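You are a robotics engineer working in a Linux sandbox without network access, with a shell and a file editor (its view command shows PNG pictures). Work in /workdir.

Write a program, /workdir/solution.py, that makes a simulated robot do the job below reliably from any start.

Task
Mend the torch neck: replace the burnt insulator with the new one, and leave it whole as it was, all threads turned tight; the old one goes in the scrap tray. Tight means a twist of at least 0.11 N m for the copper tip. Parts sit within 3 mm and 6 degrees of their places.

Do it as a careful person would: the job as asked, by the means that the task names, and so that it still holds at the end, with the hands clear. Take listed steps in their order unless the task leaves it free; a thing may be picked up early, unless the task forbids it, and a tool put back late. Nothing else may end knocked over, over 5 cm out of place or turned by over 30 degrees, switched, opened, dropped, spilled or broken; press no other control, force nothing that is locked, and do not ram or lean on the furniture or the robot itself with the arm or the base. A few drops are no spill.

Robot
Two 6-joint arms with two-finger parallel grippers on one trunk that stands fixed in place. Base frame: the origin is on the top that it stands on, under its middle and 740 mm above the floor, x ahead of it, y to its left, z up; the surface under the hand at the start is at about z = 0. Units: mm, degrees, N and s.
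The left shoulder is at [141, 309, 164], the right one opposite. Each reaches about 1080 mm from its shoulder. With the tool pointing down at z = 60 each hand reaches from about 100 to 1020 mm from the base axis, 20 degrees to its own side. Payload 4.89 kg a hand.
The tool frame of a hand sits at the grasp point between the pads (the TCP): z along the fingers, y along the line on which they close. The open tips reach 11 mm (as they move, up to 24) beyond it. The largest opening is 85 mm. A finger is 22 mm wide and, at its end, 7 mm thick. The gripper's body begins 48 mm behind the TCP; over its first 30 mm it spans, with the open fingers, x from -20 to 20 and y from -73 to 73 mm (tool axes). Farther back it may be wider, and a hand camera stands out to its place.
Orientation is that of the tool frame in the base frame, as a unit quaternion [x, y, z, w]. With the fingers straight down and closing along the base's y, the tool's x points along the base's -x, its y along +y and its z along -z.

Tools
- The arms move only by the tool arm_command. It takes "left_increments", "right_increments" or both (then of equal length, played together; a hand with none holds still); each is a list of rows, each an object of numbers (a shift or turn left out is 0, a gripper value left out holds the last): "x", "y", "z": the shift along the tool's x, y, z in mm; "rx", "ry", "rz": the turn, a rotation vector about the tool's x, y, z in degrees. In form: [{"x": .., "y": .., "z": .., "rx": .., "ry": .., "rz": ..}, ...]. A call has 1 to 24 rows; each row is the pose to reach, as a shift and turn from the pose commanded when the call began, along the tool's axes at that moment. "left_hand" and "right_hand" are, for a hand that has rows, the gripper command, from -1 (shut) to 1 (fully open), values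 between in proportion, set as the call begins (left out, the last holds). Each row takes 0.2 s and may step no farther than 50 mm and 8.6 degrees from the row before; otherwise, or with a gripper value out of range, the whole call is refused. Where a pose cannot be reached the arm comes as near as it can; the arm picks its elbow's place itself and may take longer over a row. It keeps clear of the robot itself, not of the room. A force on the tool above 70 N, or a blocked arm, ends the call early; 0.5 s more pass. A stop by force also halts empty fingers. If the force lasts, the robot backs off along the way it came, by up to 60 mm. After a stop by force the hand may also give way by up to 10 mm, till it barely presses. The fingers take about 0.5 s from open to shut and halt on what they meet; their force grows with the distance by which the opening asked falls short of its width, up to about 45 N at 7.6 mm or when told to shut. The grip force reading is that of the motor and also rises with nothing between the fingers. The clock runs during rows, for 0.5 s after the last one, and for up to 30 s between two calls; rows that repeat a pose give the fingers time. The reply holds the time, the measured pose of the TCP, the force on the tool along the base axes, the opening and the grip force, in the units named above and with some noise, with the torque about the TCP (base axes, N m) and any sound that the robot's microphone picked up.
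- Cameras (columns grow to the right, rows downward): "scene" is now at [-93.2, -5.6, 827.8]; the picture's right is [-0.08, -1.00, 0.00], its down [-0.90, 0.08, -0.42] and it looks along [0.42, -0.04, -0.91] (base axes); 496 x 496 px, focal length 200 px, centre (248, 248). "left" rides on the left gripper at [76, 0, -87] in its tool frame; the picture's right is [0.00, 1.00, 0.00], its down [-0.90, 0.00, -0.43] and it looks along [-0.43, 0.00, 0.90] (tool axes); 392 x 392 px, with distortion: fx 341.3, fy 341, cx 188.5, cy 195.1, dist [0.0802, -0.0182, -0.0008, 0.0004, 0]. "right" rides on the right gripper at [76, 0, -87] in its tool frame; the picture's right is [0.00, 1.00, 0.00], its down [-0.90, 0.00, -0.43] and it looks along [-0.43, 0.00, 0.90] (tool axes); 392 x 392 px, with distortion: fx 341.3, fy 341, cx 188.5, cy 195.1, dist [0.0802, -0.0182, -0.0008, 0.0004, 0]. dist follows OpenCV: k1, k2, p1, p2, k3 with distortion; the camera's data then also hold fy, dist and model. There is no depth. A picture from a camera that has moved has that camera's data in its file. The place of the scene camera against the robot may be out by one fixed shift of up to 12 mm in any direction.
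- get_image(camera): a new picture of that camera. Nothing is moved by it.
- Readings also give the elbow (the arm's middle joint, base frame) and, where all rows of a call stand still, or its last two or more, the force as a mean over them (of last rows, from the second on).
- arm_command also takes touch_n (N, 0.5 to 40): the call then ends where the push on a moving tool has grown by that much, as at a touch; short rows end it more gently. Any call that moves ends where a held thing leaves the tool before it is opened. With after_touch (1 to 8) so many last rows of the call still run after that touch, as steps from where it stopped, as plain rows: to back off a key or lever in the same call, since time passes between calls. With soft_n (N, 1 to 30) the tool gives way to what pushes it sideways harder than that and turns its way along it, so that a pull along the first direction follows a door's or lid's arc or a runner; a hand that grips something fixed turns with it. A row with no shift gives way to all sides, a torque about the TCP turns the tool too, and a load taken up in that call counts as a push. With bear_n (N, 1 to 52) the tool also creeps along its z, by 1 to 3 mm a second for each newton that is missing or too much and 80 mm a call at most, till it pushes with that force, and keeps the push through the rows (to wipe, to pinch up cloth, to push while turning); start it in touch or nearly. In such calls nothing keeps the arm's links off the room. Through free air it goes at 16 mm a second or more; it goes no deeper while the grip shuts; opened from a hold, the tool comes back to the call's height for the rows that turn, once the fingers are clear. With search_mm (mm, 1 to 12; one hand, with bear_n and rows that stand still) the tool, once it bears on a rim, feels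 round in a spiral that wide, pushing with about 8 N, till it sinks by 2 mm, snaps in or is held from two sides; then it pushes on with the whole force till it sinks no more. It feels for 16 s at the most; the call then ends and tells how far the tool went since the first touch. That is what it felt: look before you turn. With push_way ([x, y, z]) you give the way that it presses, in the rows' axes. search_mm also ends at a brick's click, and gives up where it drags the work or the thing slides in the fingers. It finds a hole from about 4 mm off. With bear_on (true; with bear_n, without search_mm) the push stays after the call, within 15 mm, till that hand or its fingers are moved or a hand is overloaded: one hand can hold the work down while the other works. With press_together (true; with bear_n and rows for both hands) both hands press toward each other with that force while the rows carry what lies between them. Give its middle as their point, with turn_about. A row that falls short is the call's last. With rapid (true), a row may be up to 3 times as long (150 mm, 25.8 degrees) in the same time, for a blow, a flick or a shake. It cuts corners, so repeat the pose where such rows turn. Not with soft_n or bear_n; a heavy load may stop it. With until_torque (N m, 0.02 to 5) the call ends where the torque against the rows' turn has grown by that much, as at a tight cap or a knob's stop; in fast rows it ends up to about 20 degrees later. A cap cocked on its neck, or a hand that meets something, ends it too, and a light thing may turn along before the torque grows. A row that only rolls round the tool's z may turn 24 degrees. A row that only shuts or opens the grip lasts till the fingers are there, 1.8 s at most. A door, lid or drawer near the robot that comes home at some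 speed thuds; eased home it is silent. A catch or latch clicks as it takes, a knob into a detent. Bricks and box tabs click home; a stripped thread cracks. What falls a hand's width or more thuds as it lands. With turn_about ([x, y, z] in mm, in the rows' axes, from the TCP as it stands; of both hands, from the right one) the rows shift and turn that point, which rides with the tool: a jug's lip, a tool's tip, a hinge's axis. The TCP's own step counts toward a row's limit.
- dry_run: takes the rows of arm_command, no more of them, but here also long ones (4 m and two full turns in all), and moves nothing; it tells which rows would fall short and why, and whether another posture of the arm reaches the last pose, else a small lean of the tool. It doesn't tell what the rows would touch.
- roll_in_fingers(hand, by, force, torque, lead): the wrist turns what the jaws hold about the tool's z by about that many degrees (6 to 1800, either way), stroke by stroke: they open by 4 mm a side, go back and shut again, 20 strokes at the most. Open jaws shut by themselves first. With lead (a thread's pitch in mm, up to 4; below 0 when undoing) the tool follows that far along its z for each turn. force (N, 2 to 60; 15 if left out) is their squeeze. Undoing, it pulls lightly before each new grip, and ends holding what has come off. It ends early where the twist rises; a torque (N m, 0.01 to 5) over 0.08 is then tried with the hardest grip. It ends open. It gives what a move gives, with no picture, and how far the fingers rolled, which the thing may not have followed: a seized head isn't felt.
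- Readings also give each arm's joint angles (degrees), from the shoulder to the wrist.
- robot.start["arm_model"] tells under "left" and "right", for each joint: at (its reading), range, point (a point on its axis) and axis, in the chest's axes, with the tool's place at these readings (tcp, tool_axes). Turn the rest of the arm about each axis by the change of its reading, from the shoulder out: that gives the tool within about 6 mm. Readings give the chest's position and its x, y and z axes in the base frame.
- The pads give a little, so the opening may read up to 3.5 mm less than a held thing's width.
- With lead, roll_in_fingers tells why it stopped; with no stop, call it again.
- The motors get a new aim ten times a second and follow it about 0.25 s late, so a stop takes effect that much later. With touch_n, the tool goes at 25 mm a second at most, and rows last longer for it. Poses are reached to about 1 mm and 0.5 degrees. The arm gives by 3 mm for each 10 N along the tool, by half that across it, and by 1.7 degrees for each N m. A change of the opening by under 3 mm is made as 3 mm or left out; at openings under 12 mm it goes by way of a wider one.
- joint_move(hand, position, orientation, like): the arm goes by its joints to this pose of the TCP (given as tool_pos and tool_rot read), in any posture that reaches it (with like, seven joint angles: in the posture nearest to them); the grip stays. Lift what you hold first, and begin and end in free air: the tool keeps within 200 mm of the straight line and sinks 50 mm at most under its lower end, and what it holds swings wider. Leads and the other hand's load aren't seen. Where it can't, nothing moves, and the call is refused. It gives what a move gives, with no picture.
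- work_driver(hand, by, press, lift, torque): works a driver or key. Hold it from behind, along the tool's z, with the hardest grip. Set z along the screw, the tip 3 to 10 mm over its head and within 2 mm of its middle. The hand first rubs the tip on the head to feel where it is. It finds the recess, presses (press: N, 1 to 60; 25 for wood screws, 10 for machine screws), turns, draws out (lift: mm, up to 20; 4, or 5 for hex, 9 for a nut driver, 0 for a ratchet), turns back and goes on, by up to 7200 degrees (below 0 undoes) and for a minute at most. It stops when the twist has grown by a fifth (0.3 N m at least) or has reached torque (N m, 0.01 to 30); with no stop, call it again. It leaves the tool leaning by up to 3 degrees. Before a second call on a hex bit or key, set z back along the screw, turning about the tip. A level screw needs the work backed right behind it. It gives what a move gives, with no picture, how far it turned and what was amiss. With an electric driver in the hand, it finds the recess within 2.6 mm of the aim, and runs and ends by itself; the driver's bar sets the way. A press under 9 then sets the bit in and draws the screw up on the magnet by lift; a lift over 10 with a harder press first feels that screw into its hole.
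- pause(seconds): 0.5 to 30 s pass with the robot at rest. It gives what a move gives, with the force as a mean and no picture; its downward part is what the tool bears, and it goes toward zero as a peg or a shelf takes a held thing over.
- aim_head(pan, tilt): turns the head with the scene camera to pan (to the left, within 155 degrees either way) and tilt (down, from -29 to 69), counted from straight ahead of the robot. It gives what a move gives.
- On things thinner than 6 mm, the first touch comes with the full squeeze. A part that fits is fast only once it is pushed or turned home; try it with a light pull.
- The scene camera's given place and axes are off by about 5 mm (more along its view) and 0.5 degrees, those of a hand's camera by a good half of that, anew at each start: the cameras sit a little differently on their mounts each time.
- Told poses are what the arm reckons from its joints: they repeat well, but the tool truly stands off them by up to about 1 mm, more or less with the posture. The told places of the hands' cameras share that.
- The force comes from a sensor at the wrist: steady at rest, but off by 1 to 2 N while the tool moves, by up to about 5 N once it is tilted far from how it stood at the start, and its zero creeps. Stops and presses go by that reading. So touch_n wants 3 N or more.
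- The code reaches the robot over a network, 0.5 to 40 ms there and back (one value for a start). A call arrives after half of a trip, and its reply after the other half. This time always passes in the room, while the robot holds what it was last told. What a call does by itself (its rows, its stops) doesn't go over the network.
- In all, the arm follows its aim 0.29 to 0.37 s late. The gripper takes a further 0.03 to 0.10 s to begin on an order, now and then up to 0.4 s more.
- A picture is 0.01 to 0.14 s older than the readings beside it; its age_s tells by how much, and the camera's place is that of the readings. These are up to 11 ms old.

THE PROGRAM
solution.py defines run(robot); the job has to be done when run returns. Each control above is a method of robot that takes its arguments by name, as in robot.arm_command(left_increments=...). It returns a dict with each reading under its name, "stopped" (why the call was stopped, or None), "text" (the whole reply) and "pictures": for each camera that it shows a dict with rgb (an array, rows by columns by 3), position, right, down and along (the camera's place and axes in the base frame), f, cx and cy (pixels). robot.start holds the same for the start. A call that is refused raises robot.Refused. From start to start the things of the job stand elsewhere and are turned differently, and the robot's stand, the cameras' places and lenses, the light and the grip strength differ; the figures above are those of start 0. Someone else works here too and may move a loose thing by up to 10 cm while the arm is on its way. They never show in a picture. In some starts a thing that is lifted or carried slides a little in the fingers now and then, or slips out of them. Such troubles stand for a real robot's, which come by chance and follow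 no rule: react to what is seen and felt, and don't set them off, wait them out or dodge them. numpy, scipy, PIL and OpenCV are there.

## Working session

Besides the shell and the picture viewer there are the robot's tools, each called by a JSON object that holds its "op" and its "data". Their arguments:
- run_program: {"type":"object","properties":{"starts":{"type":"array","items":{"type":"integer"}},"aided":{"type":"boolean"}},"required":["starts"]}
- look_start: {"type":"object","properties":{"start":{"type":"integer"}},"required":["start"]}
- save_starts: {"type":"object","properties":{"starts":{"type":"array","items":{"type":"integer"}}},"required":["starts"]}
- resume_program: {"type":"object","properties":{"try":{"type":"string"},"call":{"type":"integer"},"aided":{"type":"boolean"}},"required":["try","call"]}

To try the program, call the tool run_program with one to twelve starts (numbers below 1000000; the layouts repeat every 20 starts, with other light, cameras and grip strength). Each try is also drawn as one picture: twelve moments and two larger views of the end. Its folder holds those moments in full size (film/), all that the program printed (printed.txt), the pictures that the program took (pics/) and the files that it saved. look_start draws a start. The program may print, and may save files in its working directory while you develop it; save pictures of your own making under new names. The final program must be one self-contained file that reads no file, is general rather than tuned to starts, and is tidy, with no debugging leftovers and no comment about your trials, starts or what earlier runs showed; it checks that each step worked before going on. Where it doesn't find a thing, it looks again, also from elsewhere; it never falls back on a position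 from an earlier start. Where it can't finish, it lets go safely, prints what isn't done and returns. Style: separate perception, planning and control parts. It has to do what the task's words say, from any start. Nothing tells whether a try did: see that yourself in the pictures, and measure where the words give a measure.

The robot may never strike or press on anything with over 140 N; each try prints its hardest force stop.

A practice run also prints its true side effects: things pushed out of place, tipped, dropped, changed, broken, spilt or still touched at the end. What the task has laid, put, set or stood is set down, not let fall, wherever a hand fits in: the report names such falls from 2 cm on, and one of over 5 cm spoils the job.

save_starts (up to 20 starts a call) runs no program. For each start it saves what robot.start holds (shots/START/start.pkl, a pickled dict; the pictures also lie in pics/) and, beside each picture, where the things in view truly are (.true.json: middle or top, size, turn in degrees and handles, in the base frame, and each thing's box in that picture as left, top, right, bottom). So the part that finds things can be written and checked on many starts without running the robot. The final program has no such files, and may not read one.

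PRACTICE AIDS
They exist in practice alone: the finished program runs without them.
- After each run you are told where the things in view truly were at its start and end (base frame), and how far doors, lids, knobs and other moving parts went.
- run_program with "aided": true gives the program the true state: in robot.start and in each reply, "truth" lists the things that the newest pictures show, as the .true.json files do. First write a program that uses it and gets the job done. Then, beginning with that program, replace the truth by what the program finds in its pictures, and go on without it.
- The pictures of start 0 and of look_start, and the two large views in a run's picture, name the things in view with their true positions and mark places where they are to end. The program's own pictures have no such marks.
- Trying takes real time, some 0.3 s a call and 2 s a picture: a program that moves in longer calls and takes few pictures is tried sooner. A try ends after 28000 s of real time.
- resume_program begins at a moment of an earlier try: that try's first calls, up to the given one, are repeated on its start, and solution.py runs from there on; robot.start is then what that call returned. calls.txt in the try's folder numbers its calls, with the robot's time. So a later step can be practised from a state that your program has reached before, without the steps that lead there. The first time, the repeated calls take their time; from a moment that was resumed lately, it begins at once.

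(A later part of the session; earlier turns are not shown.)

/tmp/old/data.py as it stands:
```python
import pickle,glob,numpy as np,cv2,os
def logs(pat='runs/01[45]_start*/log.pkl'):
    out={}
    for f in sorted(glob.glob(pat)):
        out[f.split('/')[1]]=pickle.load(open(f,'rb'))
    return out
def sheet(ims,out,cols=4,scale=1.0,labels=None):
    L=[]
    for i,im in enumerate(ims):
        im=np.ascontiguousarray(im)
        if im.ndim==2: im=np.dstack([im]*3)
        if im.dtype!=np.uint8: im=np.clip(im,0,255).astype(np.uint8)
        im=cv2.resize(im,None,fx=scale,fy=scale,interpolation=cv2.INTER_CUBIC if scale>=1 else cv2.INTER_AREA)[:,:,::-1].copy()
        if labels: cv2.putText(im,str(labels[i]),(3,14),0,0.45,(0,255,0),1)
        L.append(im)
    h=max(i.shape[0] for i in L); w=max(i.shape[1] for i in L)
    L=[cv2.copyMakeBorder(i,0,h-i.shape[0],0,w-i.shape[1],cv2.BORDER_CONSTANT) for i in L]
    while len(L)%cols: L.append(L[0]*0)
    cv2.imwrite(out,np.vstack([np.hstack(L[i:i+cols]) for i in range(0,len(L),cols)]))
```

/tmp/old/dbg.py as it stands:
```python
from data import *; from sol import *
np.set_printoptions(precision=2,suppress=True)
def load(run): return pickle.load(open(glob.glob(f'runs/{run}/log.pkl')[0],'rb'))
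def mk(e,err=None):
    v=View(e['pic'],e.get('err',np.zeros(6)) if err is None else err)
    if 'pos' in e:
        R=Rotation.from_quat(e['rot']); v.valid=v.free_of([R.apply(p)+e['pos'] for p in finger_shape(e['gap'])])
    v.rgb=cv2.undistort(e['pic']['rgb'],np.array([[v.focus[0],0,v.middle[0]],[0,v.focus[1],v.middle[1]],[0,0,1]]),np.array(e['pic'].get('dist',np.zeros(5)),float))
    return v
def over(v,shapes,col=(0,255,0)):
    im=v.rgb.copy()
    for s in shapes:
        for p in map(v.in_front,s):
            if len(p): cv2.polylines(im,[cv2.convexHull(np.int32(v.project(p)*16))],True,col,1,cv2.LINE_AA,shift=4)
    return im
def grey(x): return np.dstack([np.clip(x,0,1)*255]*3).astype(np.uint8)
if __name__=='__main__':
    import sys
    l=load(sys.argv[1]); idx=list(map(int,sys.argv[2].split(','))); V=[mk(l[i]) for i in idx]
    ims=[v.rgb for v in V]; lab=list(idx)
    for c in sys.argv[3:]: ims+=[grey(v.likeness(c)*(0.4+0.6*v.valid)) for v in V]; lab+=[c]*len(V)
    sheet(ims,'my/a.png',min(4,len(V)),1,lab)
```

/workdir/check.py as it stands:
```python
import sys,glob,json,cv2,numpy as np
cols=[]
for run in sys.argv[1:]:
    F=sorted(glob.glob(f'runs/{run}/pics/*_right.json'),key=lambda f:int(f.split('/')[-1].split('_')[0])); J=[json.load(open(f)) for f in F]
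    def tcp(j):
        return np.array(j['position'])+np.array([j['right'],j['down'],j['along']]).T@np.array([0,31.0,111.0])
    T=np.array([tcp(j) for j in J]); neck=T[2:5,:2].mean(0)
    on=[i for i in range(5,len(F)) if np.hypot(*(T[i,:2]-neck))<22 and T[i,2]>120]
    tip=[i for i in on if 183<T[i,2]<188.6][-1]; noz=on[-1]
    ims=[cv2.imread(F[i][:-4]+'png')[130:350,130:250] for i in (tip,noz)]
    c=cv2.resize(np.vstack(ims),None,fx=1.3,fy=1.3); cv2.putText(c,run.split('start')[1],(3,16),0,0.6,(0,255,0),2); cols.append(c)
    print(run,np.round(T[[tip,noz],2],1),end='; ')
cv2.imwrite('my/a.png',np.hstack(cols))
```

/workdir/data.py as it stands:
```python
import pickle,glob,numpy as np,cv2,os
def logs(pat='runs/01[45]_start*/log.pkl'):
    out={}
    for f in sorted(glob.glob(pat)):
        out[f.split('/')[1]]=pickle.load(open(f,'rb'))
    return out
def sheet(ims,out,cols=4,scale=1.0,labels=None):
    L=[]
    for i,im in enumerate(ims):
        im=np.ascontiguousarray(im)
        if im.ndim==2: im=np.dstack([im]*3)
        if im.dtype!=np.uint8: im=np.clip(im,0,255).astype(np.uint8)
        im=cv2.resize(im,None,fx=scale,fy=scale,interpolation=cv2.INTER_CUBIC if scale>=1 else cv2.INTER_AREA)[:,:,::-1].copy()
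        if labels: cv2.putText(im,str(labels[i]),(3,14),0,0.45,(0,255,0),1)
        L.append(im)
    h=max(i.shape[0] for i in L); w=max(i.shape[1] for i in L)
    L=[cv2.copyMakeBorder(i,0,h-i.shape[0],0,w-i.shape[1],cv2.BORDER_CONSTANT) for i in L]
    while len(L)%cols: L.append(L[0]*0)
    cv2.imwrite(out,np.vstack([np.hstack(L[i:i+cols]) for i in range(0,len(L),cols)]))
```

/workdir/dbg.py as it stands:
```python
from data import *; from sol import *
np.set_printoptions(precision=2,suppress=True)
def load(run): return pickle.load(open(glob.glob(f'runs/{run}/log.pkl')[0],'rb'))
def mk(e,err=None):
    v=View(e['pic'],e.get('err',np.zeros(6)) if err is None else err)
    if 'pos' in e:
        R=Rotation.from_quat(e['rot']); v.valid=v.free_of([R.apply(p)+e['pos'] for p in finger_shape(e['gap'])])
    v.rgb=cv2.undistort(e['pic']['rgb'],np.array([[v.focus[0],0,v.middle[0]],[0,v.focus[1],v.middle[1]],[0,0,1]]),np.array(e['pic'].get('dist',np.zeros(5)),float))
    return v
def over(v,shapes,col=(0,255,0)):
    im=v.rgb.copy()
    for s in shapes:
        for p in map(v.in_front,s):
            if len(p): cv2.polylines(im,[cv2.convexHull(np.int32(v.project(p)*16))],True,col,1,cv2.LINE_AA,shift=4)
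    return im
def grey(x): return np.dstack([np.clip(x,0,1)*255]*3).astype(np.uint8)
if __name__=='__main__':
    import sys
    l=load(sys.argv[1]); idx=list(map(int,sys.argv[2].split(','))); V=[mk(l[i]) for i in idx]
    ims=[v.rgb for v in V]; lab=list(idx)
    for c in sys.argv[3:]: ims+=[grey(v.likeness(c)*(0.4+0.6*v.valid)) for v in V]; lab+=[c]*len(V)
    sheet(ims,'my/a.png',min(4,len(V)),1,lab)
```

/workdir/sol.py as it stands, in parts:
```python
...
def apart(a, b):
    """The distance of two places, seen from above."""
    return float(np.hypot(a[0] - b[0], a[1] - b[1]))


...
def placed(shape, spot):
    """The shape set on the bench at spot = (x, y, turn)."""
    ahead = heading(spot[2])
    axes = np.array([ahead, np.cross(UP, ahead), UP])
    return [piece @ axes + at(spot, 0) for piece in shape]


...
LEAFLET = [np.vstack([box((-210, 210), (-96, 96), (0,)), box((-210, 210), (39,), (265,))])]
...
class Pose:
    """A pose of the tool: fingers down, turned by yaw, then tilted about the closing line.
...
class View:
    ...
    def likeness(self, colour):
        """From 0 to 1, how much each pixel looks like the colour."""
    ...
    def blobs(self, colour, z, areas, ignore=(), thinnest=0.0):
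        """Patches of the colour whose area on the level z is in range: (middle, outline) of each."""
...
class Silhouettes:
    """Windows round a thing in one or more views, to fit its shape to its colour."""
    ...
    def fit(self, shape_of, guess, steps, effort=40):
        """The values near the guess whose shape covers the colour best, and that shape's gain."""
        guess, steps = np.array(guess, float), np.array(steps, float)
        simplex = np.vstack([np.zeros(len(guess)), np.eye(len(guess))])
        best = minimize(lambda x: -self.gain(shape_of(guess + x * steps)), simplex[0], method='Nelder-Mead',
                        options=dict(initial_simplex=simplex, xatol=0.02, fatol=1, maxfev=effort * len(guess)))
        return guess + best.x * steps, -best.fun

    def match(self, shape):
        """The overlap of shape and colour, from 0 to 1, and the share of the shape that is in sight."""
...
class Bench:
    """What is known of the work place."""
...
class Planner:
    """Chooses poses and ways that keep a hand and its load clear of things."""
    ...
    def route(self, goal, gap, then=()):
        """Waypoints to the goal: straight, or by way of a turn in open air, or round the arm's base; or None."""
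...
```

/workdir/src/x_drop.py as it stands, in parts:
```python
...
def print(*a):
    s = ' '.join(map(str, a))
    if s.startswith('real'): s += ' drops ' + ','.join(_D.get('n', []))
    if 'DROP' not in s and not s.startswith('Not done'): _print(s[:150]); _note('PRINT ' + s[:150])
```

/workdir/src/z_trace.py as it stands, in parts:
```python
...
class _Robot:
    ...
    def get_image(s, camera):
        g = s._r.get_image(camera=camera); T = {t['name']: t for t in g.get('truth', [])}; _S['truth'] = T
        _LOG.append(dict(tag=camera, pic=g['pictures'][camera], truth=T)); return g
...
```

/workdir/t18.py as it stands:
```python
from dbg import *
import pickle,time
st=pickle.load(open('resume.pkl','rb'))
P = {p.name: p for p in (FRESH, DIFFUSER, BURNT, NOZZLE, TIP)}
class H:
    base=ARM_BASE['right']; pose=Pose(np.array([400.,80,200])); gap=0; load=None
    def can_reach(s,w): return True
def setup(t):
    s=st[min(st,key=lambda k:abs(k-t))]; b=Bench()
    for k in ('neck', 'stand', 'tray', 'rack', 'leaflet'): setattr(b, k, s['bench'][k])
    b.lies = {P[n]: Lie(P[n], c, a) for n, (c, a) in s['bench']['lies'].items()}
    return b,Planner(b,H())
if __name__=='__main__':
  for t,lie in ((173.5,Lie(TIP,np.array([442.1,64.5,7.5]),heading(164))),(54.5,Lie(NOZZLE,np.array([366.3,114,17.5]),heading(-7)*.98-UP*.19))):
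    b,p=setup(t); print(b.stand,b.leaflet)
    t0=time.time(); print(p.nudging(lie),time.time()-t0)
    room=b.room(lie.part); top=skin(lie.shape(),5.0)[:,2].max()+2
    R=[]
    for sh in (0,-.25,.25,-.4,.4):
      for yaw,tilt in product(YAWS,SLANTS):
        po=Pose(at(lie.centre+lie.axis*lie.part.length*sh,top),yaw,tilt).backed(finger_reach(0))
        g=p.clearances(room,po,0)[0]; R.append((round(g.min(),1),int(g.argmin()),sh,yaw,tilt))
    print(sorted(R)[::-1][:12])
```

{"op": "run_program", "data": {"starts": [411010,412111,413212,414313,415414,416515,417616,418717,419818,420919]}}

```text
start 411010: the program ran to its end; ended at 408 s after 288 calls; force stops 0; side effects: none; picture: runs/070_start411010/film.png
truly, at the start (base frame, mm): copper nozzle middle [305.0, 45.0, 109.0], turned -90.0 degrees; neck scrap top [376.0, -127.0, 4.0], turned 126.0 degrees; ball valve lever middle [526.0, -398.0, 48.0], turned to 0.0 degrees (shut 90.0, open 0.0); ball valve middle [520.0, -385.0, 22.0], turned -65.0 degrees; leaflet middle [582.0, 298.0, 133.0], turned -77.0 degrees; scrap tray middle [376.0, -127.0, 14.0], turned 126.0 degrees
truly, at the end (base frame, mm): copper tip middle [305.0, 45.0, 121.0], turned -49.0 degrees; copper nozzle middle [305.0, 45.0, 109.0], turned -120.0 degrees; burnt insulator middle [377.0, -130.0, 12.0], turned -151.0 degrees; neck scrap top [376.0, -127.0, 4.0], turned 126.0 degrees; scrap tray middle [376.0, -127.0, 14.0], turned 126.0 degrees; ball valve lever middle [526.0, -398.0, 48.0], turned to 0.0 degrees (shut 90.0, open 0.0)
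truly, parts that move: ball valve lever turns from 90 (shut) to 0 (open) degrees: 0 at the start, 0 to 0 on the way, 0 at the end
The neck is mended, its tip tight at 0.16 N m; the burnt insulator is in the tray.

start 412111: the program ran to its end; ended at 408 s after 280 calls; force stops 0; side effects: none; picture: runs/070_start412111/film.png
truly, at the start (base frame, mm): copper nozzle middle [155.0, 95.0, 109.0], turned -90.0 degrees; neck scrap top [172.0, -95.0, 4.0], turned 93.0 degrees; leaflet middle [416.0, 356.0, 133.0], turned -76.0 degrees
truly, at the end (base frame, mm): copper nozzle middle [155.0, 95.0, 109.0], turned -90.0 degrees; burnt insulator middle [171.0, -95.0, 12.0], turned -90.0 degrees; neck scrap top [172.0, -95.0, 4.0], turned 93.0 degrees; scrap tray middle [172.0, -95.0, 14.0], turned 93.0 degrees; ball valve lever middle [376.0, -348.0, 48.0], turned to 0.0 degrees (shut 90.0, open 0.0); ball valve middle [370.0, -335.0, 22.0], turned -65.0 degrees
truly, parts that move: ball valve lever turns from 90 (shut) to 0 (open) degrees: 0 at the start, 0 to 0 on the way, 0 at the end
The neck is mended, its tip tight at 0.21 N m; the burnt insulator is in the tray.

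start 413212: the program ran to its end; ended at 419 s after 286 calls; force stops 0; side effects: none; picture: runs/070_start413212/film.png
truly, at the start (base frame, mm): copper nozzle middle [255.0, 45.0, 109.0], turned -90.0 degrees; neck scrap top [329.0, -92.0, 4.0], turned -42.0 degrees; leaflet middle [600.0, 236.0, 133.0], turned -94.0 degrees; ball valve lever middle [476.0, -399.0, 48.0], turned to 0.0 degrees (shut 90.0, open 0.0); scrap tray middle [329.0, -92.0, 14.0], turned -42.0 degrees
truly, at the end (base frame, mm): copper nozzle middle [255.0, 45.0, 109.0], turned -89.0 degrees; burnt insulator middle [329.0, -93.0, 12.0], turned -136.0 degrees; neck scrap top [329.0, -92.0, 4.0], turned -42.0 degrees; scrap tray middle [329.0, -92.0, 14.0], turned -42.0 degrees; ball valve lever middle [476.0, -399.0, 48.0], turned to 0.0 degrees (shut 90.0, open 0.0); ball valve middle [470.0, -385.0, 22.0], turned -65.0 degrees
truly, parts that move: ball valve lever turns from 90 (shut) to 0 (open) degrees: 0 at the start, 0 to 0 on the way, 0 at the end
The neck is mended, its tip tight at 0.16 N m; the burnt insulator is in the tray.

start 414313: the program ran to its end; ended at 443 s after 312 calls; force stops 0; side effects: none; picture: runs/070_start414313/film.png
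truly, at the start (base frame, mm): copper nozzle middle [305.0, 145.0, 109.0], turned -90.0 degrees; neck scrap top [335.0, -96.0, 4.0], turned 78.0 degrees; scrap tray middle [335.0, -96.0, 14.0], turned 78.0 degrees; leaflet middle [562.0, 268.0, 133.0], turned -76.0 degrees; ball valve lever middle [526.0, -299.0, 48.0], turned to 0.0 degrees (shut 90.0, open 0.0); ball valve middle [520.0, -285.0, 22.0], turned -65.0 degrees
truly, at the end (base frame, mm): copper tip middle [305.0, 145.0, 121.0], turned -122.0 degrees; copper nozzle middle [305.0, 145.0, 109.0], turned -120.0 degrees; burnt insulator middle [335.0, -97.0, 12.0], turned -90.0 degrees; neck scrap top [335.0, -96.0, 4.0], turned 78.0 degrees; scrap tray middle [335.0, -96.0, 14.0], turned 78.0 degrees; ball valve middle [520.0, -285.0, 22.0], turned -65.0 degrees
truly, parts that move: ball valve lever turns from 90 (shut) to 0 (open) degrees: 0 at the start, 0 to 0 on the way, 0 at the end
Trying again, since the gas diffuser slipped.
Trying again, since the copper tip slipped.
The neck is mended, its tip tight at 0.19 N m; the burnt insulator is in the tray.

start 415414: the program ran to its end; ended at 419 s after 278 calls; force stops 0; side effects: none; picture: runs/070_start415414/film.png
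truly, at the start (base frame, mm): copper nozzle middle [305.0, 145.0, 109.0], turned -90.0 degrees; neck scrap top [398.0, 20.0, 4.0], turned -17.0 degrees; leaflet middle [545.0, 378.0, 133.0], turned -92.0 degrees; scrap tray middle [398.0, 20.0, 14.0], turned -17.0 degrees; ball valve lever middle [526.0, -298.0, 48.0], turned to 0.0 degrees (shut 90.0, open 0.0)
truly, at the end (base frame, mm): copper tip middle [305.0, 145.0, 121.0], turned -97.0 degrees; copper nozzle middle [305.0, 145.0, 109.0], turned -90.0 degrees; burnt insulator middle [398.0, 19.0, 12.0], turned -90.0 degrees; neck scrap top [398.0, 20.0, 4.0], turned -17.0 degrees; scrap tray middle [398.0, 20.0, 14.0], turned -17.0 degrees; ball valve middle [520.0, -285.0, 22.0], turned -65.0 degrees
truly, parts that move: ball valve lever turns from 90 (shut) to 0 (open) degrees: 0 at the start, 0 to 0 on the way, 0 at the end
The neck is mended, its tip tight at 0.17 N m; the burnt insulator is in the tray.

start 416515: the program ran to its end; ended at 436 s after 285 calls; force stops 0; side effects: none; picture: runs/070_start416515/film.png
truly, at the start (base frame, mm): copper nozzle middle [305.0, 45.0, 109.0], turned -90.0 degrees; neck scrap top [223.0, -82.0, 4.0], turned 17.0 degrees; leaflet middle [603.0, 288.0, 133.0], turned -90.0 degrees; ball valve lever middle [526.0, -399.0, 48.0], turned to 0.0 degrees (shut 90.0, open 0.0); ball valve middle [520.0, -385.0, 22.0], turned -65.0 degrees
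truly, at the end (base frame, mm): copper nozzle middle [305.0, 45.0, 109.0], turned -90.0 degrees; burnt insulator middle [222.0, -83.0, 12.0], turned -135.0 degrees; neck scrap top [223.0, -82.0, 4.0], turned 17.0 degrees; scrap tray middle [223.0, -82.0, 14.0], turned 17.0 degrees; ball valve lever middle [526.0, -399.0, 48.0], turned to 0.0 degrees (shut 90.0, open 0.0)
truly, parts that move: ball valve lever turns from 90 (shut) to 0 (open) degrees: 0 at the start, 0 to 0 on the way, 0 at the end
The neck is mended, its tip tight at 0.18 N m; the burnt insulator is in the tray.

start 417616: the program ran to its end; ended at 401 s after 272 calls; force stops 0; side effects: none; picture: runs/070_start417616/film.png
truly, at the start (base frame, mm): copper nozzle middle [305.0, 95.0, 109.0], turned -90.0 degrees; neck scrap top [233.0, -51.0, 4.0], turned 8.0 degrees; leaflet middle [543.0, 228.0, 133.0], turned -84.0 degrees; ball valve lever middle [526.0, -349.0, 48.0], turned to 0.0 degrees (shut 90.0, open 0.0); ball valve middle [520.0, -335.0, 22.0], turned -65.0 degrees
truly, at the end (base frame, mm): copper nozzle middle [305.0, 95.0, 110.0], turned -90.0 degrees; burnt insulator middle [231.0, -51.0, 12.0], turned -120.0 degrees; neck scrap top [233.0, -51.0, 4.0], turned 8.0 degrees; scrap tray middle [233.0, -51.0, 14.0], turned 8.0 degrees; ball valve middle [520.0, -335.0, 22.0], turned -65.0 degrees
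truly, parts that move: ball valve lever turns from 90 (shut) to 0 (open) degrees: 0 at the start, 0 to 0 on the way, 0 at the end
The neck is mended, its tip tight at 0.17 N m; the burnt insulator is in the tray.

start 418717: the program ran to its end; ended at 415 s after 274 calls; force stops 0; side effects: none; picture: runs/070_start418717/film.png
truly, at the start (base frame, mm): new insulator middle [146.0, 231.0, 8.0], turned 68.0 degrees; copper nozzle middle [205.0, 145.0, 109.0], turned -90.0 degrees; neck scrap top [222.0, -99.0, 4.0], turned -81.0 degrees; leaflet middle [447.0, 458.0, 133.0], turned -85.0 degrees
truly, at the end (base frame, mm): copper nozzle middle [205.0, 145.0, 109.0], turned -90.0 degrees; burnt insulator middle [222.0, -101.0, 12.0], turned -90.0 degrees; neck scrap top [222.0, -99.0, 4.0], turned -81.0 degrees; scrap tray middle [222.0, -99.0, 14.0], turned -81.0 degrees; ball valve lever middle [426.0, -299.0, 48.0], turned to 0.0 degrees (shut 90.0, open 0.0); ball valve middle [420.0, -285.0, 22.0], turned -65.0 degrees
truly, parts that move: ball valve lever turns from 90 (shut) to 0 (open) degrees: 0 at the start, 0 to 0 on the way, 0 at the end
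The neck is mended, its tip tight at 0.20 N m; the burnt insulator is in the tray.

start 419818: the program ran to its end; ended at 414 s after 290 calls; force stops 0; side effects: none; picture: runs/070_start419818/film.png
truly, at the start (base frame, mm): copper nozzle middle [255.0, 95.0, 109.0], turned -90.0 degrees; neck scrap top [185.0, -77.0, 4.0], turned -55.0 degrees; leaflet middle [562.0, 343.0, 133.0], turned -84.0 degrees; ball valve middle [470.0, -335.0, 22.0], turned -65.0 degrees
truly, at the end (base frame, mm): copper nozzle middle [255.0, 95.0, 109.0], turned -90.0 degrees; burnt insulator middle [182.0, -76.0, 12.0], turned -90.0 degrees; neck scrap top [185.0, -77.0, 4.0], turned -55.0 degrees; scrap tray middle [185.0, -77.0, 14.0], turned -55.0 degrees; ball valve middle [470.0, -335.0, 22.0], turned -65.0 degrees
The neck is mended, its tip tight at 0.17 N m; the burnt insulator is in the tray.

start 420919: the program ran to its end; ended at 395 s after 273 calls; force stops 0; side effects: none; picture: runs/070_start420919/film.png
truly, at the start (base frame, mm): copper nozzle middle [305.0, 95.0, 109.0], turned -90.0 degrees; neck scrap top [476.0, -116.0, 4.0], turned -82.0 degrees; leaflet middle [546.0, 224.0, 133.0], turned -79.0 degrees; ball valve lever middle [526.0, -349.0, 48.0], turned to 0.0 degrees (shut 90.0, open 0.0); ball valve middle [520.0, -335.0, 22.0], turned -65.0 degrees; scrap tray middle [476.0, -116.0, 14.0], turned -82.0 degrees
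truly, at the end (base frame, mm): copper nozzle middle [305.0, 95.0, 109.0], turned -90.0 degrees; burnt insulator middle [476.0, -118.0, 12.0], turned -75.0 degrees; neck scrap top [476.0, -116.0, 4.0], turned -82.0 degrees; scrap tray middle [476.0, -116.0, 14.0], turned -82.0 degrees; ball valve lever middle [526.0, -349.0, 48.0], turned to 0.0 degrees (shut 90.0, open 0.0); ball valve middle [520.0, -335.0, 22.0], turned -65.0 degrees
truly, parts that move: ball valve lever turns from 90 (shut) to 0 (open) degrees: 0 at the start, 0 to 0 on the way, 0 at the end
The neck is mended, its tip tight at 0.17 N m; the burnt insulator is in the tray.
```

```bash
cd /workdir && python3 check.py $(cd runs; ls -d 070_*)
```

```text
070_start411010 [186.7 190.2]; 070_start412111 [186.9 190.2]; 070_start413212 [187.  189.6]; 070_start414313 [187.6 190.5]; 070_start415414 [187.3 190.4]; 070_start416515 [187.7 190.5]; 070_start417616 [187.3 192.4]; 070_start418717 [187.3 190.9]; 070_start419818 [187.1 190.5]; 070_start420919 [187.2 189.2]; 
```

View /workdir/my/a.png

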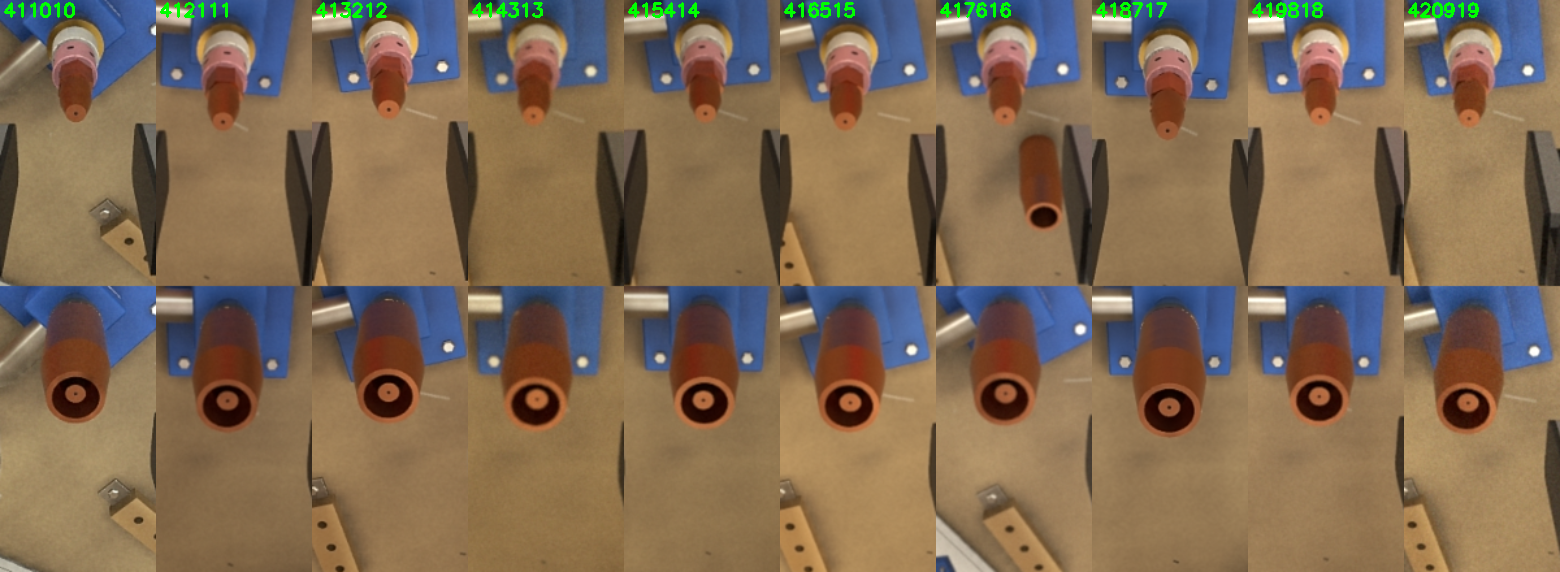

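```bash
cd /workdir && tail -28 runs/070_start417616/calls.txt | tr '\n' ';'; echo; tail -26 runs/070_start416515/calls.txt | tr '\n' ';'; cat > solution.py <<'E'
def run(robot):
    s = robot.start
    print(s['stopped'], s['right_tool_pos'], s['right_finger_gap'], s['right_gripper_force'], s['right_force'])
    print([l for l in s['text'].split('\n') if not l.startswith(('left', 'right', 'chest', 'head', 'truth'))])
    g = robot.get_image(camera='right')
    print([(t['name'], t['centre'], t['tilt']) for t in g['truth'] if 'nozzle' in t['name']])
E
```

```text
245 367.3 s arm_command;246 368.4 s arm_command;247 369.4 s arm_command;248 369.4 s get_image;249 371.2 s arm_command;250 371.5 s dry_run;251 371.7 s dry_run;252 372.7 s arm_command;253 373.8 s arm_command;254 375.5 s arm_command;255 376.5 s arm_command;256 377.8 s arm_command;257 378.9 s arm_command;258 379.9 s arm_command;259 383.4 s arm_command;260 386.9 s arm_command;261 388.7 s arm_command;262 389.8 s arm_command;263 391.0 s arm_command;264 391.9 s arm_command;265 393.4 s arm_command;266 394.9 s arm_command;267 394.9 s get_image;268 395.0 s dry_run;269 397.7 s arm_command;270 397.7 s get_image;271 397.9 s dry_run;272 400.8 s arm_command;
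260 403.6 s get_image;261 405.5 s arm_command;262 405.9 s dry_run;263 406.2 s dry_run;264 407.3 s arm_command;265 408.4 s arm_command;266 409.4 s arm_command;267 410.7 s arm_command;268 411.8 s arm_command;269 413.2 s arm_command;270 414.3 s arm_command;271 415.4 s arm_command;272 418.8 s arm_command;273 422.3 s arm_command;274 424.2 s arm_command;275 425.3 s arm_command;276 426.7 s arm_command;277 427.6 s arm_command;278 428.7 s arm_command;279 430.3 s arm_command;280 430.3 s get_image;281 430.5 s dry_run;282 433.2 s arm_command;283 433.3 s get_image;284 433.5 s dry_run;285 436.4 s arm_command;
```

{"op": "resume_program", "data": {"try": "070_start417616", "call": 260, "aided": true}}

```text
start 417616: the program ran to its end; ended at 387 s after 1 calls; force stops 0; side effects: neck nozzle is still touched; picture: runs/071_start417616/film.png
truly, at the start (base frame, mm): copper nozzle middle [305.0, 95.0, 109.0], turned -90.0 degrees; neck scrap top [233.0, -51.0, 4.0], turned 8.0 degrees; leaflet middle [543.0, 228.0, 133.0], turned -84.0 degrees; ball valve lever middle [526.0, -349.0, 48.0], turned to 0.0 degrees (shut 90.0, open 0.0); ball valve middle [520.0, -335.0, 22.0], turned -65.0 degrees
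truly, at the end (base frame, mm): new insulator middle [305.0, 95.0, 82.0], turned 160.0 degrees; copper nozzle middle [305.0, 95.0, 122.0], turned -90.0 degrees; neck scrap top [233.0, -51.0, 4.0], turned 8.0 degrees; scrap tray middle [233.0, -51.0, 14.0], turned 8.0 degrees; leaflet middle [543.0, 228.0, 133.0], turned -84.0 degrees
truly, parts that move: ball valve lever turns from 90 (shut) to 0 (open) degrees: 0 at the start, 0 to 0 on the way, 0 at the end
stopped in row 2 (right hand): it sank and bears again, or is held from two sides; the commanded pose is now the measured one [303.4, 94.8, 131.6] 27.9 45.0 [-0.6, 1.0, 0.9]
['time: 386.9', 'the right tool went since the first touch: [-0.8, 0.0, -7.5]', 'stopped in row 2 (right hand): it sank and bears again, or is held from two sides; the commanded pose is now the measured one']
[('copper nozzle', [305.0, 95.0, 122.0], 1)]
```

{"op": "resume_program", "data": {"try": "070_start417616", "call": 263, "aided": true}}

```text
start 417616: the program ran to its end; ended at 391 s after 1 calls; force stops 0; side effects: neck nozzle is still touched; picture: runs/072_start417616/film.png
truly, at the start (base frame, mm): copper nozzle middle [305.0, 95.0, 109.0], turned -90.0 degrees; neck scrap top [233.0, -51.0, 4.0], turned 8.0 degrees; leaflet middle [543.0, 228.0, 133.0], turned -84.0 degrees; ball valve lever middle [526.0, -349.0, 48.0], turned to 0.0 degrees (shut 90.0, open 0.0); ball valve middle [520.0, -335.0, 22.0], turned -65.0 degrees
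truly, at the end (base frame, mm): copper tip middle [305.0, 95.0, 121.0], turned 148.0 degrees; copper nozzle middle [305.0, 95.0, 110.0], turned -90.0 degrees; neck scrap top [233.0, -51.0, 4.0], turned 8.0 degrees; scrap tray middle [233.0, -51.0, 14.0], turned 8.0 degrees; leaflet middle [543.0, 228.0, 133.0], turned -84.0 degrees
truly, parts that move: ball valve lever turns from 90 (shut) to 0 (open) degrees: 0 at the start, 0 to 0 on the way, 0 at the end
None [304.4, 95.2, 117.1] 27.9 44.9 [0.8, 0.7, -10.1]
['time: 391.0']
[('copper nozzle', [305.0, 95.0, 110.0], 1)]
```

```bash
cd /workdir && grep -h -A6 "push_on" runs/05[0-8]_*/trace.txt runs/062*/trace.txt | grep "feel_down(.*,22)\|resists" | cut -c1-140 | sed 's/  */ /g' | head -40
```

```text
 504.6 feel_down(101.90,22) -> True at [154.3 94.7 118.1] F [0.2 0.1 0.5] Tz -0.02 gap 28.1 gf 52
 507.9 resists_tug() -> True at [154.3 94.6 118.1] F [ 0.1 -4. -1. ] Tz 0.01 gap 28.1 gf 52
 508.5 feel_down(102.00,22) -> True at [305.1 44.5 116.8] F [ 1.5 1.4 -1.6] Tz 0.00 gap 26.9 gf 48
 511.6 resists_tug() -> True at [305.1 44.6 116.9] F [ 0.8 3.1 -4.3] Tz 0.00 gap 26.9 gf 47
 693.0 feel_down(101.79,22) -> True at [156.1 95.6 125. ] F [-0.9 -0.2 3.1] Tz -0.01 gap 27.3 gf 46
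 696.3 resists_tug() -> True at [155.8 95.8 125.2] F [-0.9 4.4 0.4] Tz -0.01 gap 27.3 gf 45
 727.6 feel_down(102.24,22) -> True at [155.9 95.6 135.4] F [-0.2 0.4 -2.4] Tz 0.05 gap 27.3 gf 46
 731.0 resists_tug() -> True at [156.1 94.9 136. ] F [ 1.7 -2.3 -1.4] Tz 0.01 gap 27.3 gf 45
 763.3 feel_down(104.28,22) -> True at [154.8 95.7 135.2] F [ 0.3 0.6 -3. ] Tz -0.02 gap 26.9 gf 45
 766.6 resists_tug() -> True at [154.9 95.8 135.3] F [ 2.7 5.2 -5.1] Tz -0.03 gap 26.9 gf 46
 797.2 feel_down(103.54,22) -> True at [155.6 95.8 133. ] F [ 0.7 1.8 -6. ] Tz 0.01 gap 26.9 gf 46
 800.5 resists_tug() -> True at [155.5 95.1 133.3] F [ 0.2 -1.7 -6.8] Tz -0.04 gap 26.9 gf 45
 834.5 feel_down(104.97,22) -> True at [157.6 95.2 127.3] F [1.6 3.1 0.7] Tz 0.01 gap 26.9 gf 45
 837.8 resists_tug() -> True at [157.4 96.5 127.4] F [ 4.8 10.6 -1.9] Tz -0.06 gap 26.9 gf 45
 526.7 feel_down(102.89,22) -> True at [254.6 45.2 118.5] F [0.1 1.2 1.3] Tz 0.02 gap 28.1 gf 57
 530.1 resists_tug() -> True at [254.6 45.5 118.6] F [ 0.4 4.1 -0.2] Tz 0.02 gap 28.1 gf 56
 633.7 feel_down(101.89,22) -> True at [304.9 145.2 116.5] F [-0.6 1.4 -0.8] Tz -0.01 gap 28.1 gf 44
 637.0 resists_tug() -> True at [305.1 145.5 116.7] F [-0.1 4.3 -2.9] Tz -0.04 gap 28.1 gf 43
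 541.9 feel_down(102.20,22) -> True at [305.1 144.3 117.3] F [ 0.4 1.2 -0.8] Tz -0.08 gap 27.5 gf 50
 545.0 resists_tug() -> True at [305.3 144.6 117.4] F [-0.3 -0.2 -3.3] Tz -0.03 gap 27.5 gf 49
 748.4 feel_down(101.80,22) -> True at [304.2 44.5 117.6] F [-0.4 -0.1 1.2] Tz -0.01 gap 27.1 gf 53
 751.5 resists_tug() -> True at [304.1 44.2 117.7] F [-3.7 -4.2 2.3] Tz -0.03 gap 27.1 gf 53
 407.3 feel_down(102.10,22) -> True at [305.3 94.3 118.2] F [1. 1.7 1.1] Tz -0.01 gap 27.2 gf 49
 410.5 resists_tug() -> True at [305.3 94.1 118.2] F [ 0.3 0.7 -0.2] Tz -0.01 gap 27.2 gf 49
 418.0 feel_down(102.99,22) -> True at [205.1 144. 118.1] F [0. 1.3 0. ] Tz 0.04 gap 27.9 gf 57
 421.2 resists_tug() -> True at [205. 144.3 118.2] F [-3.3 4. -2.5] Tz 0.01 gap 27.9 gf 58
 832.3 feel_down(102.10,22) -> True at [304.9 145.5 117.4] F [-0.3 0.1 -1.3] Tz -0.13 gap 27.2 gf 47
 835.4 resists_tug() -> True at [304.9 145.5 117.4] F [-0.6 -0.1 -3.8] Tz -0.09 gap 27.2 gf 47
 677.5 feel_down(102.49,22) -> True at [305. 144.5 117.7] F [-0.5 0.8 0. ] Tz 0.03 gap 28.1 gf 47
 680.6 resists_tug() -> True at [305.2 144.8 117.9] F [-0.9 -0.1 -3.1] Tz 0.03 gap 28.1 gf 47
 727.1 feel_down(101.59,22) -> True at [305. 95.1 117.5] F [ 0.1 -0.4 1.6] Tz 0.05 gap 26.7 gf 45
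 730.3 resists_tug() -> True at [304.6 95.1 117.6] F [-0.8 -0.7 0.5] Tz -0.01 gap 26.7 gf 45
 682.9 feel_down(102.70,22) -> True at [154.8 146. 116.8] F [-0.8 2.5 -4. ] Tz 0.06 gap 28.2 gf 52
 685.9 resists_tug() -> True at [154.8 146. 116.8] F [-0.9 -0.1 -6.3] Tz 0.05 gap 28.2 gf 52
 684.0 feel_down(102.60,22) -> True at [254.6 96.2 117.4] F [ 0. 1.4 -1. ] Tz -0.01 gap 27.9 gf 58
 687.0 resists_tug() -> True at [254.6 96.5 117.5] F [-0.2 4. -3.4] Tz 0.00 gap 27.9 gf 57
 426.4 feel_down(101.90,22) -> True at [155. 145.6 116.1] F [-0.8 1.8 -3.6] Tz 0.03 gap 28.2 gf 51
 429.4 resists_tug() -> True at [155.2 145.6 116.2] F [-1.1 -0.4 -6.6] Tz -0.01 gap 28.2 gf 51
 609.8 feel_down(102.20,22) -> True at [155.1 144.8 118.3] F [0. 0.4 1.3] Tz 0.00 gap 27.3 gf 45
 613.0 resists_tug() -> True at [155.1 144.6 118.4] F [-0.5 0.3 -0.4] Tz 0.00 gap 27.3 gf 45
```

```bash
cd /workdir && python3 - <<'E'
from t18 import *
b=Bench(); p=Planner(b,H())
try: print(bool(p.route(Pose(p.open_air),85)))
except Exception as e: print('CRASH',repr(e))
E
grep -h "find_block" runs/0[3-6]*/trace.txt | grep "white" | awk '{print ($0 ~ /None/) ? "none" : "found"}' | sort | uniq -c; for f in runs/0[3-6]*/trace.txt; do l=$(grep "find_block(white" $f | tail -1); case "$l" in *None*) echo $f $l;; esac; done | head
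```

```text
CRASH ValueError('zero-size array to reduction operation minimum which has no identity')
     82 found
      2 none
runs/050_start30/trace.txt 48.0 find_block(white,60,(8000,400000),0.50,([305.5 44.7],550)) -> None
runs/062_start50/trace.txt 48.3 find_block(white,60,(8000,400000),0.50,([305.5 45.7],550)) -> None
```

```bash
cd /workdir && cat > t20.py <<'E'
from dbg import *
ims=[];lab=[]
for run in ('050_start30','062_start50'):
    l=load(run); V=[mk(l[i]) for i in (5,6,7)]; neck=l[8]['bench']['neck']
    t=[e['truth'].get('leaflet') for e in l if e['truth'].get('leaflet')]; print(t[0]['centre'],t[0]['yaw'])
    for v in V:
        print([(m.round(),round(apart(m,neck))) for m,_ in v.blobs('white',60,(3000,400000))])
    ims+=[v.rgb for v in V]+[grey(V[2].likeness('white'))]; lab+=[run]*4
sheet(ims,'my/a.png',4,1,lab)
E
python3 t20.py
```

```text
[582.0, 298.0, 133.0] -77.0
[(array([512., 119.,  60.]), 220), (array([380.,  11.,  60.]), 82), (array([280.,  26.,  60.]), 32)]
[(array([631., 272.,  60.]), 397), (array([385.,  26.,  60.]), 81)]
[(array([688., 186.,  60.]), 408)]
[582.0, 298.0, 133.0] -77.0
[(array([527., 123.,  60.]), 234), (array([377.,  11.,  60.]), 80)]
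[(array([626., 272.,  60.]), 393), (array([373.,  46.,  60.]), 67)]
[(array([631., 178.,  60.]), 351)]
```

View /workdir/my/a.png

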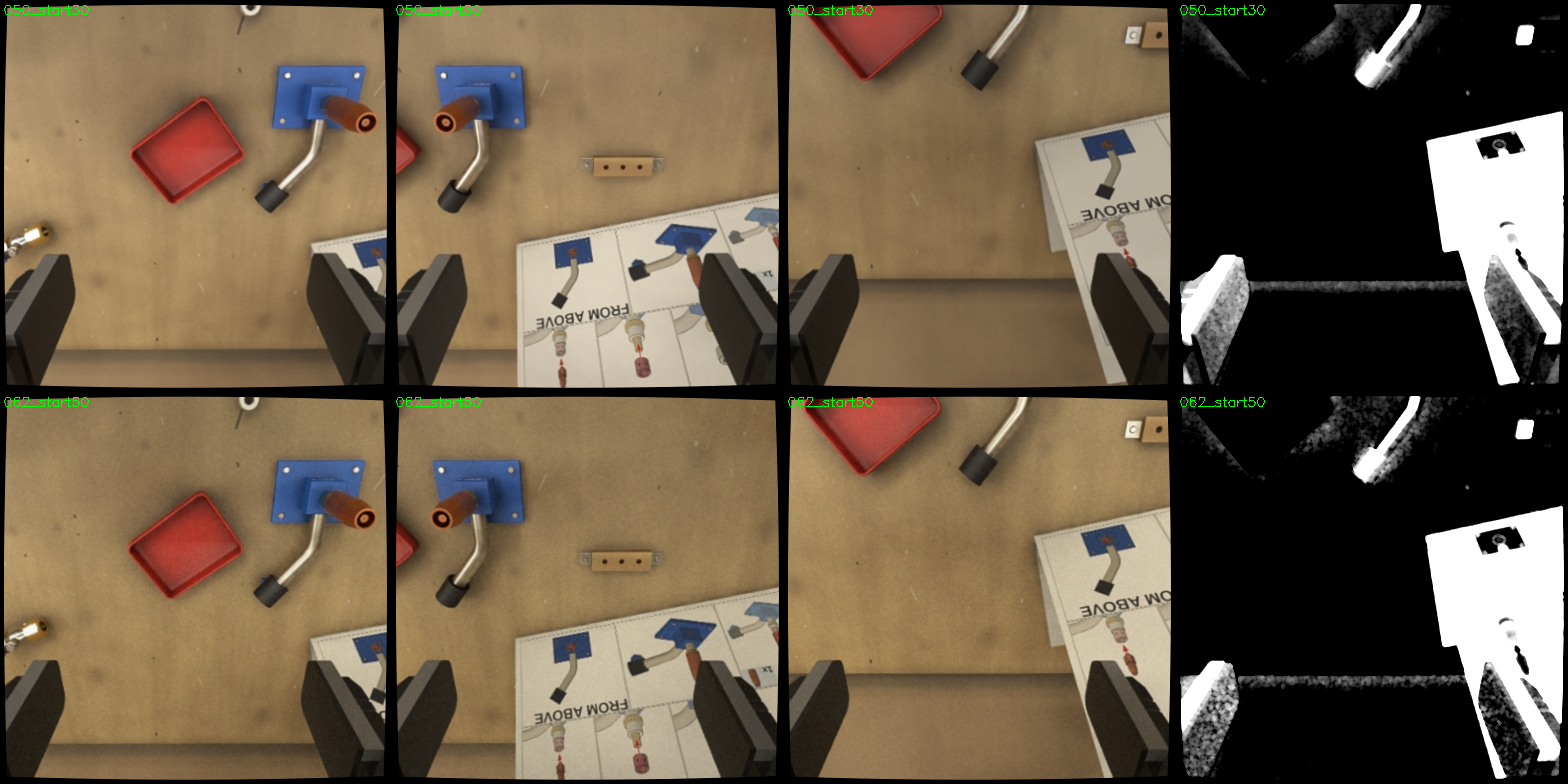

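```bash
cd /workdir && cat > t21.py <<'E'
from dbg import *
import sys
from multiprocessing import Pool
def one(run):
    l=load(run); views=[mk(l[i]) for i in (5,6,7)]; neck=l[5]['bench']['neck']
    t=[e['truth'].get('leaflet') for e in l if e['truth'].get('leaflet')][0]; shape=LEAFLET
    radius = 1.5 * np.linalg.norm(np.vstack(shape), axis=1).max(); out=[]
    for view in views:
        for middle,_ in view.blobs('white',60,(8000,400000)):
            if apart(middle,neck)>550: continue
            seen = Silhouettes(views, 'white', middle, radius)
            rough = [seen.fit(lambda x: placed(shape, x), (*middle[:2], turn), (radius / 8, radius / 8, 15), 25) for turn in range(0, 360, 45)]
            spot = seen.fit(lambda x: placed(shape, x), max(rough, key=lambda r: r[1])[0], (5, 5, 3))[0]
            m,vis=seen.match(placed(shape,spot))
            out.append('(%.0f %.0f %.0f m%.2f v%.2f)'%(spot[0]-t['centre'][0],spot[1]-t['centre'][1],(spot[2]-t['yaw']+180)%360-180,m,vis))
    return run[4:]+' '+' '.join(out)
if __name__=='__main__':
    runs=[r.split('/')[1] for r in sorted(glob.glob('runs/058_*/log.pkl')+glob.glob('runs/062_*/log.pkl'))]
    print('\n'.join(Pool(2).map(one,runs)))
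E
python3 t21.py
```

```text
start40 (5 2 0 m0.92 v0.31) (5 2 -0 m0.92 v0.31) (-397 234 119 m0.78 v0.01) (5 3 0 m0.92 v0.31)
start41 (4 2 1 m0.88 v0.41) (4 1 0 m0.88 v0.41) (4 1 0 m0.88 v0.41)
start42 (2 3 -0 m0.90 v0.22) (2 2 -0 m0.90 v0.23)
start43 (-0 6 180 m0.89 v0.25) (1 1 -0 m0.92 v0.17) (1 1 -0 m0.92 v0.19)
start44 (2 4 0 m0.91 v0.23) (2 2 0 m0.91 v0.22) (2 2 0 m0.92 v0.24)
start45 (2 4 -1 m0.91 v0.28) (2 4 -0 m0.92 v0.27) (1 3 0 m0.92 v0.27)
start46 (2 4 -0 m0.90 v0.28) (2 3 -0 m0.89 v0.28) (1 3 0 m0.90 v0.27) (1 3 0 m0.90 v0.29)
start47 (1 5 1 m0.90 v0.22) (1 3 0 m0.92 v0.20) (1 3 1 m0.92 v0.22)
start48 (1 2 -0 m0.91 v0.21) (1 1 0 m0.92 v0.23)
start49 (4 1 -0 m0.92 v0.35) (4 2 -0 m0.92 v0.34) (4 1 -0 m0.92 v0.35)
start50 (3 6 -0 m0.92 v0.19) (3 4 -0 m0.91 v0.20)
start51 (1 4 0 m0.92 v0.22) (1 4 0 m0.92 v0.20) (2 3 0 m0.92 v0.22)
start52 (1 3 1 m0.90 v0.28) (1 4 1 m0.91 v0.27) (-1 4 1 m0.90 v0.27)
start53 (3 1 1 m0.90 v0.39) (2 2 1 m0.90 v0.37) (3 1 1 m0.90 v0.39)
start54 (4 2 -0 m0.88 v0.29) (4 3 -0 m0.89 v0.28) (4 3 1 m0.89 v0.29)
start55 (4 6 180 m0.88 v0.27) (2 2 1 m0.90 v0.22) (4 2 0 m0.90 v0.23)
start56 (5 2 0 m0.89 v0.40) (5 1 0 m0.89 v0.39) (5 1 0 m0.89 v0.40)
start57 (1 4 -180 m0.87 v0.26) (1 4 0 m0.88 v0.17) (1 3 0 m0.88 v0.19)
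start58 (3 13 -180 m0.87 v0.23) (2 3 0 m0.91 v0.19) (3 3 0 m0.91 v0.20)
start59 (3 1 0 m0.90 v0.39) (2 1 0 m0.90 v0.38) (3 2 0 m0.90 v0.39)
```

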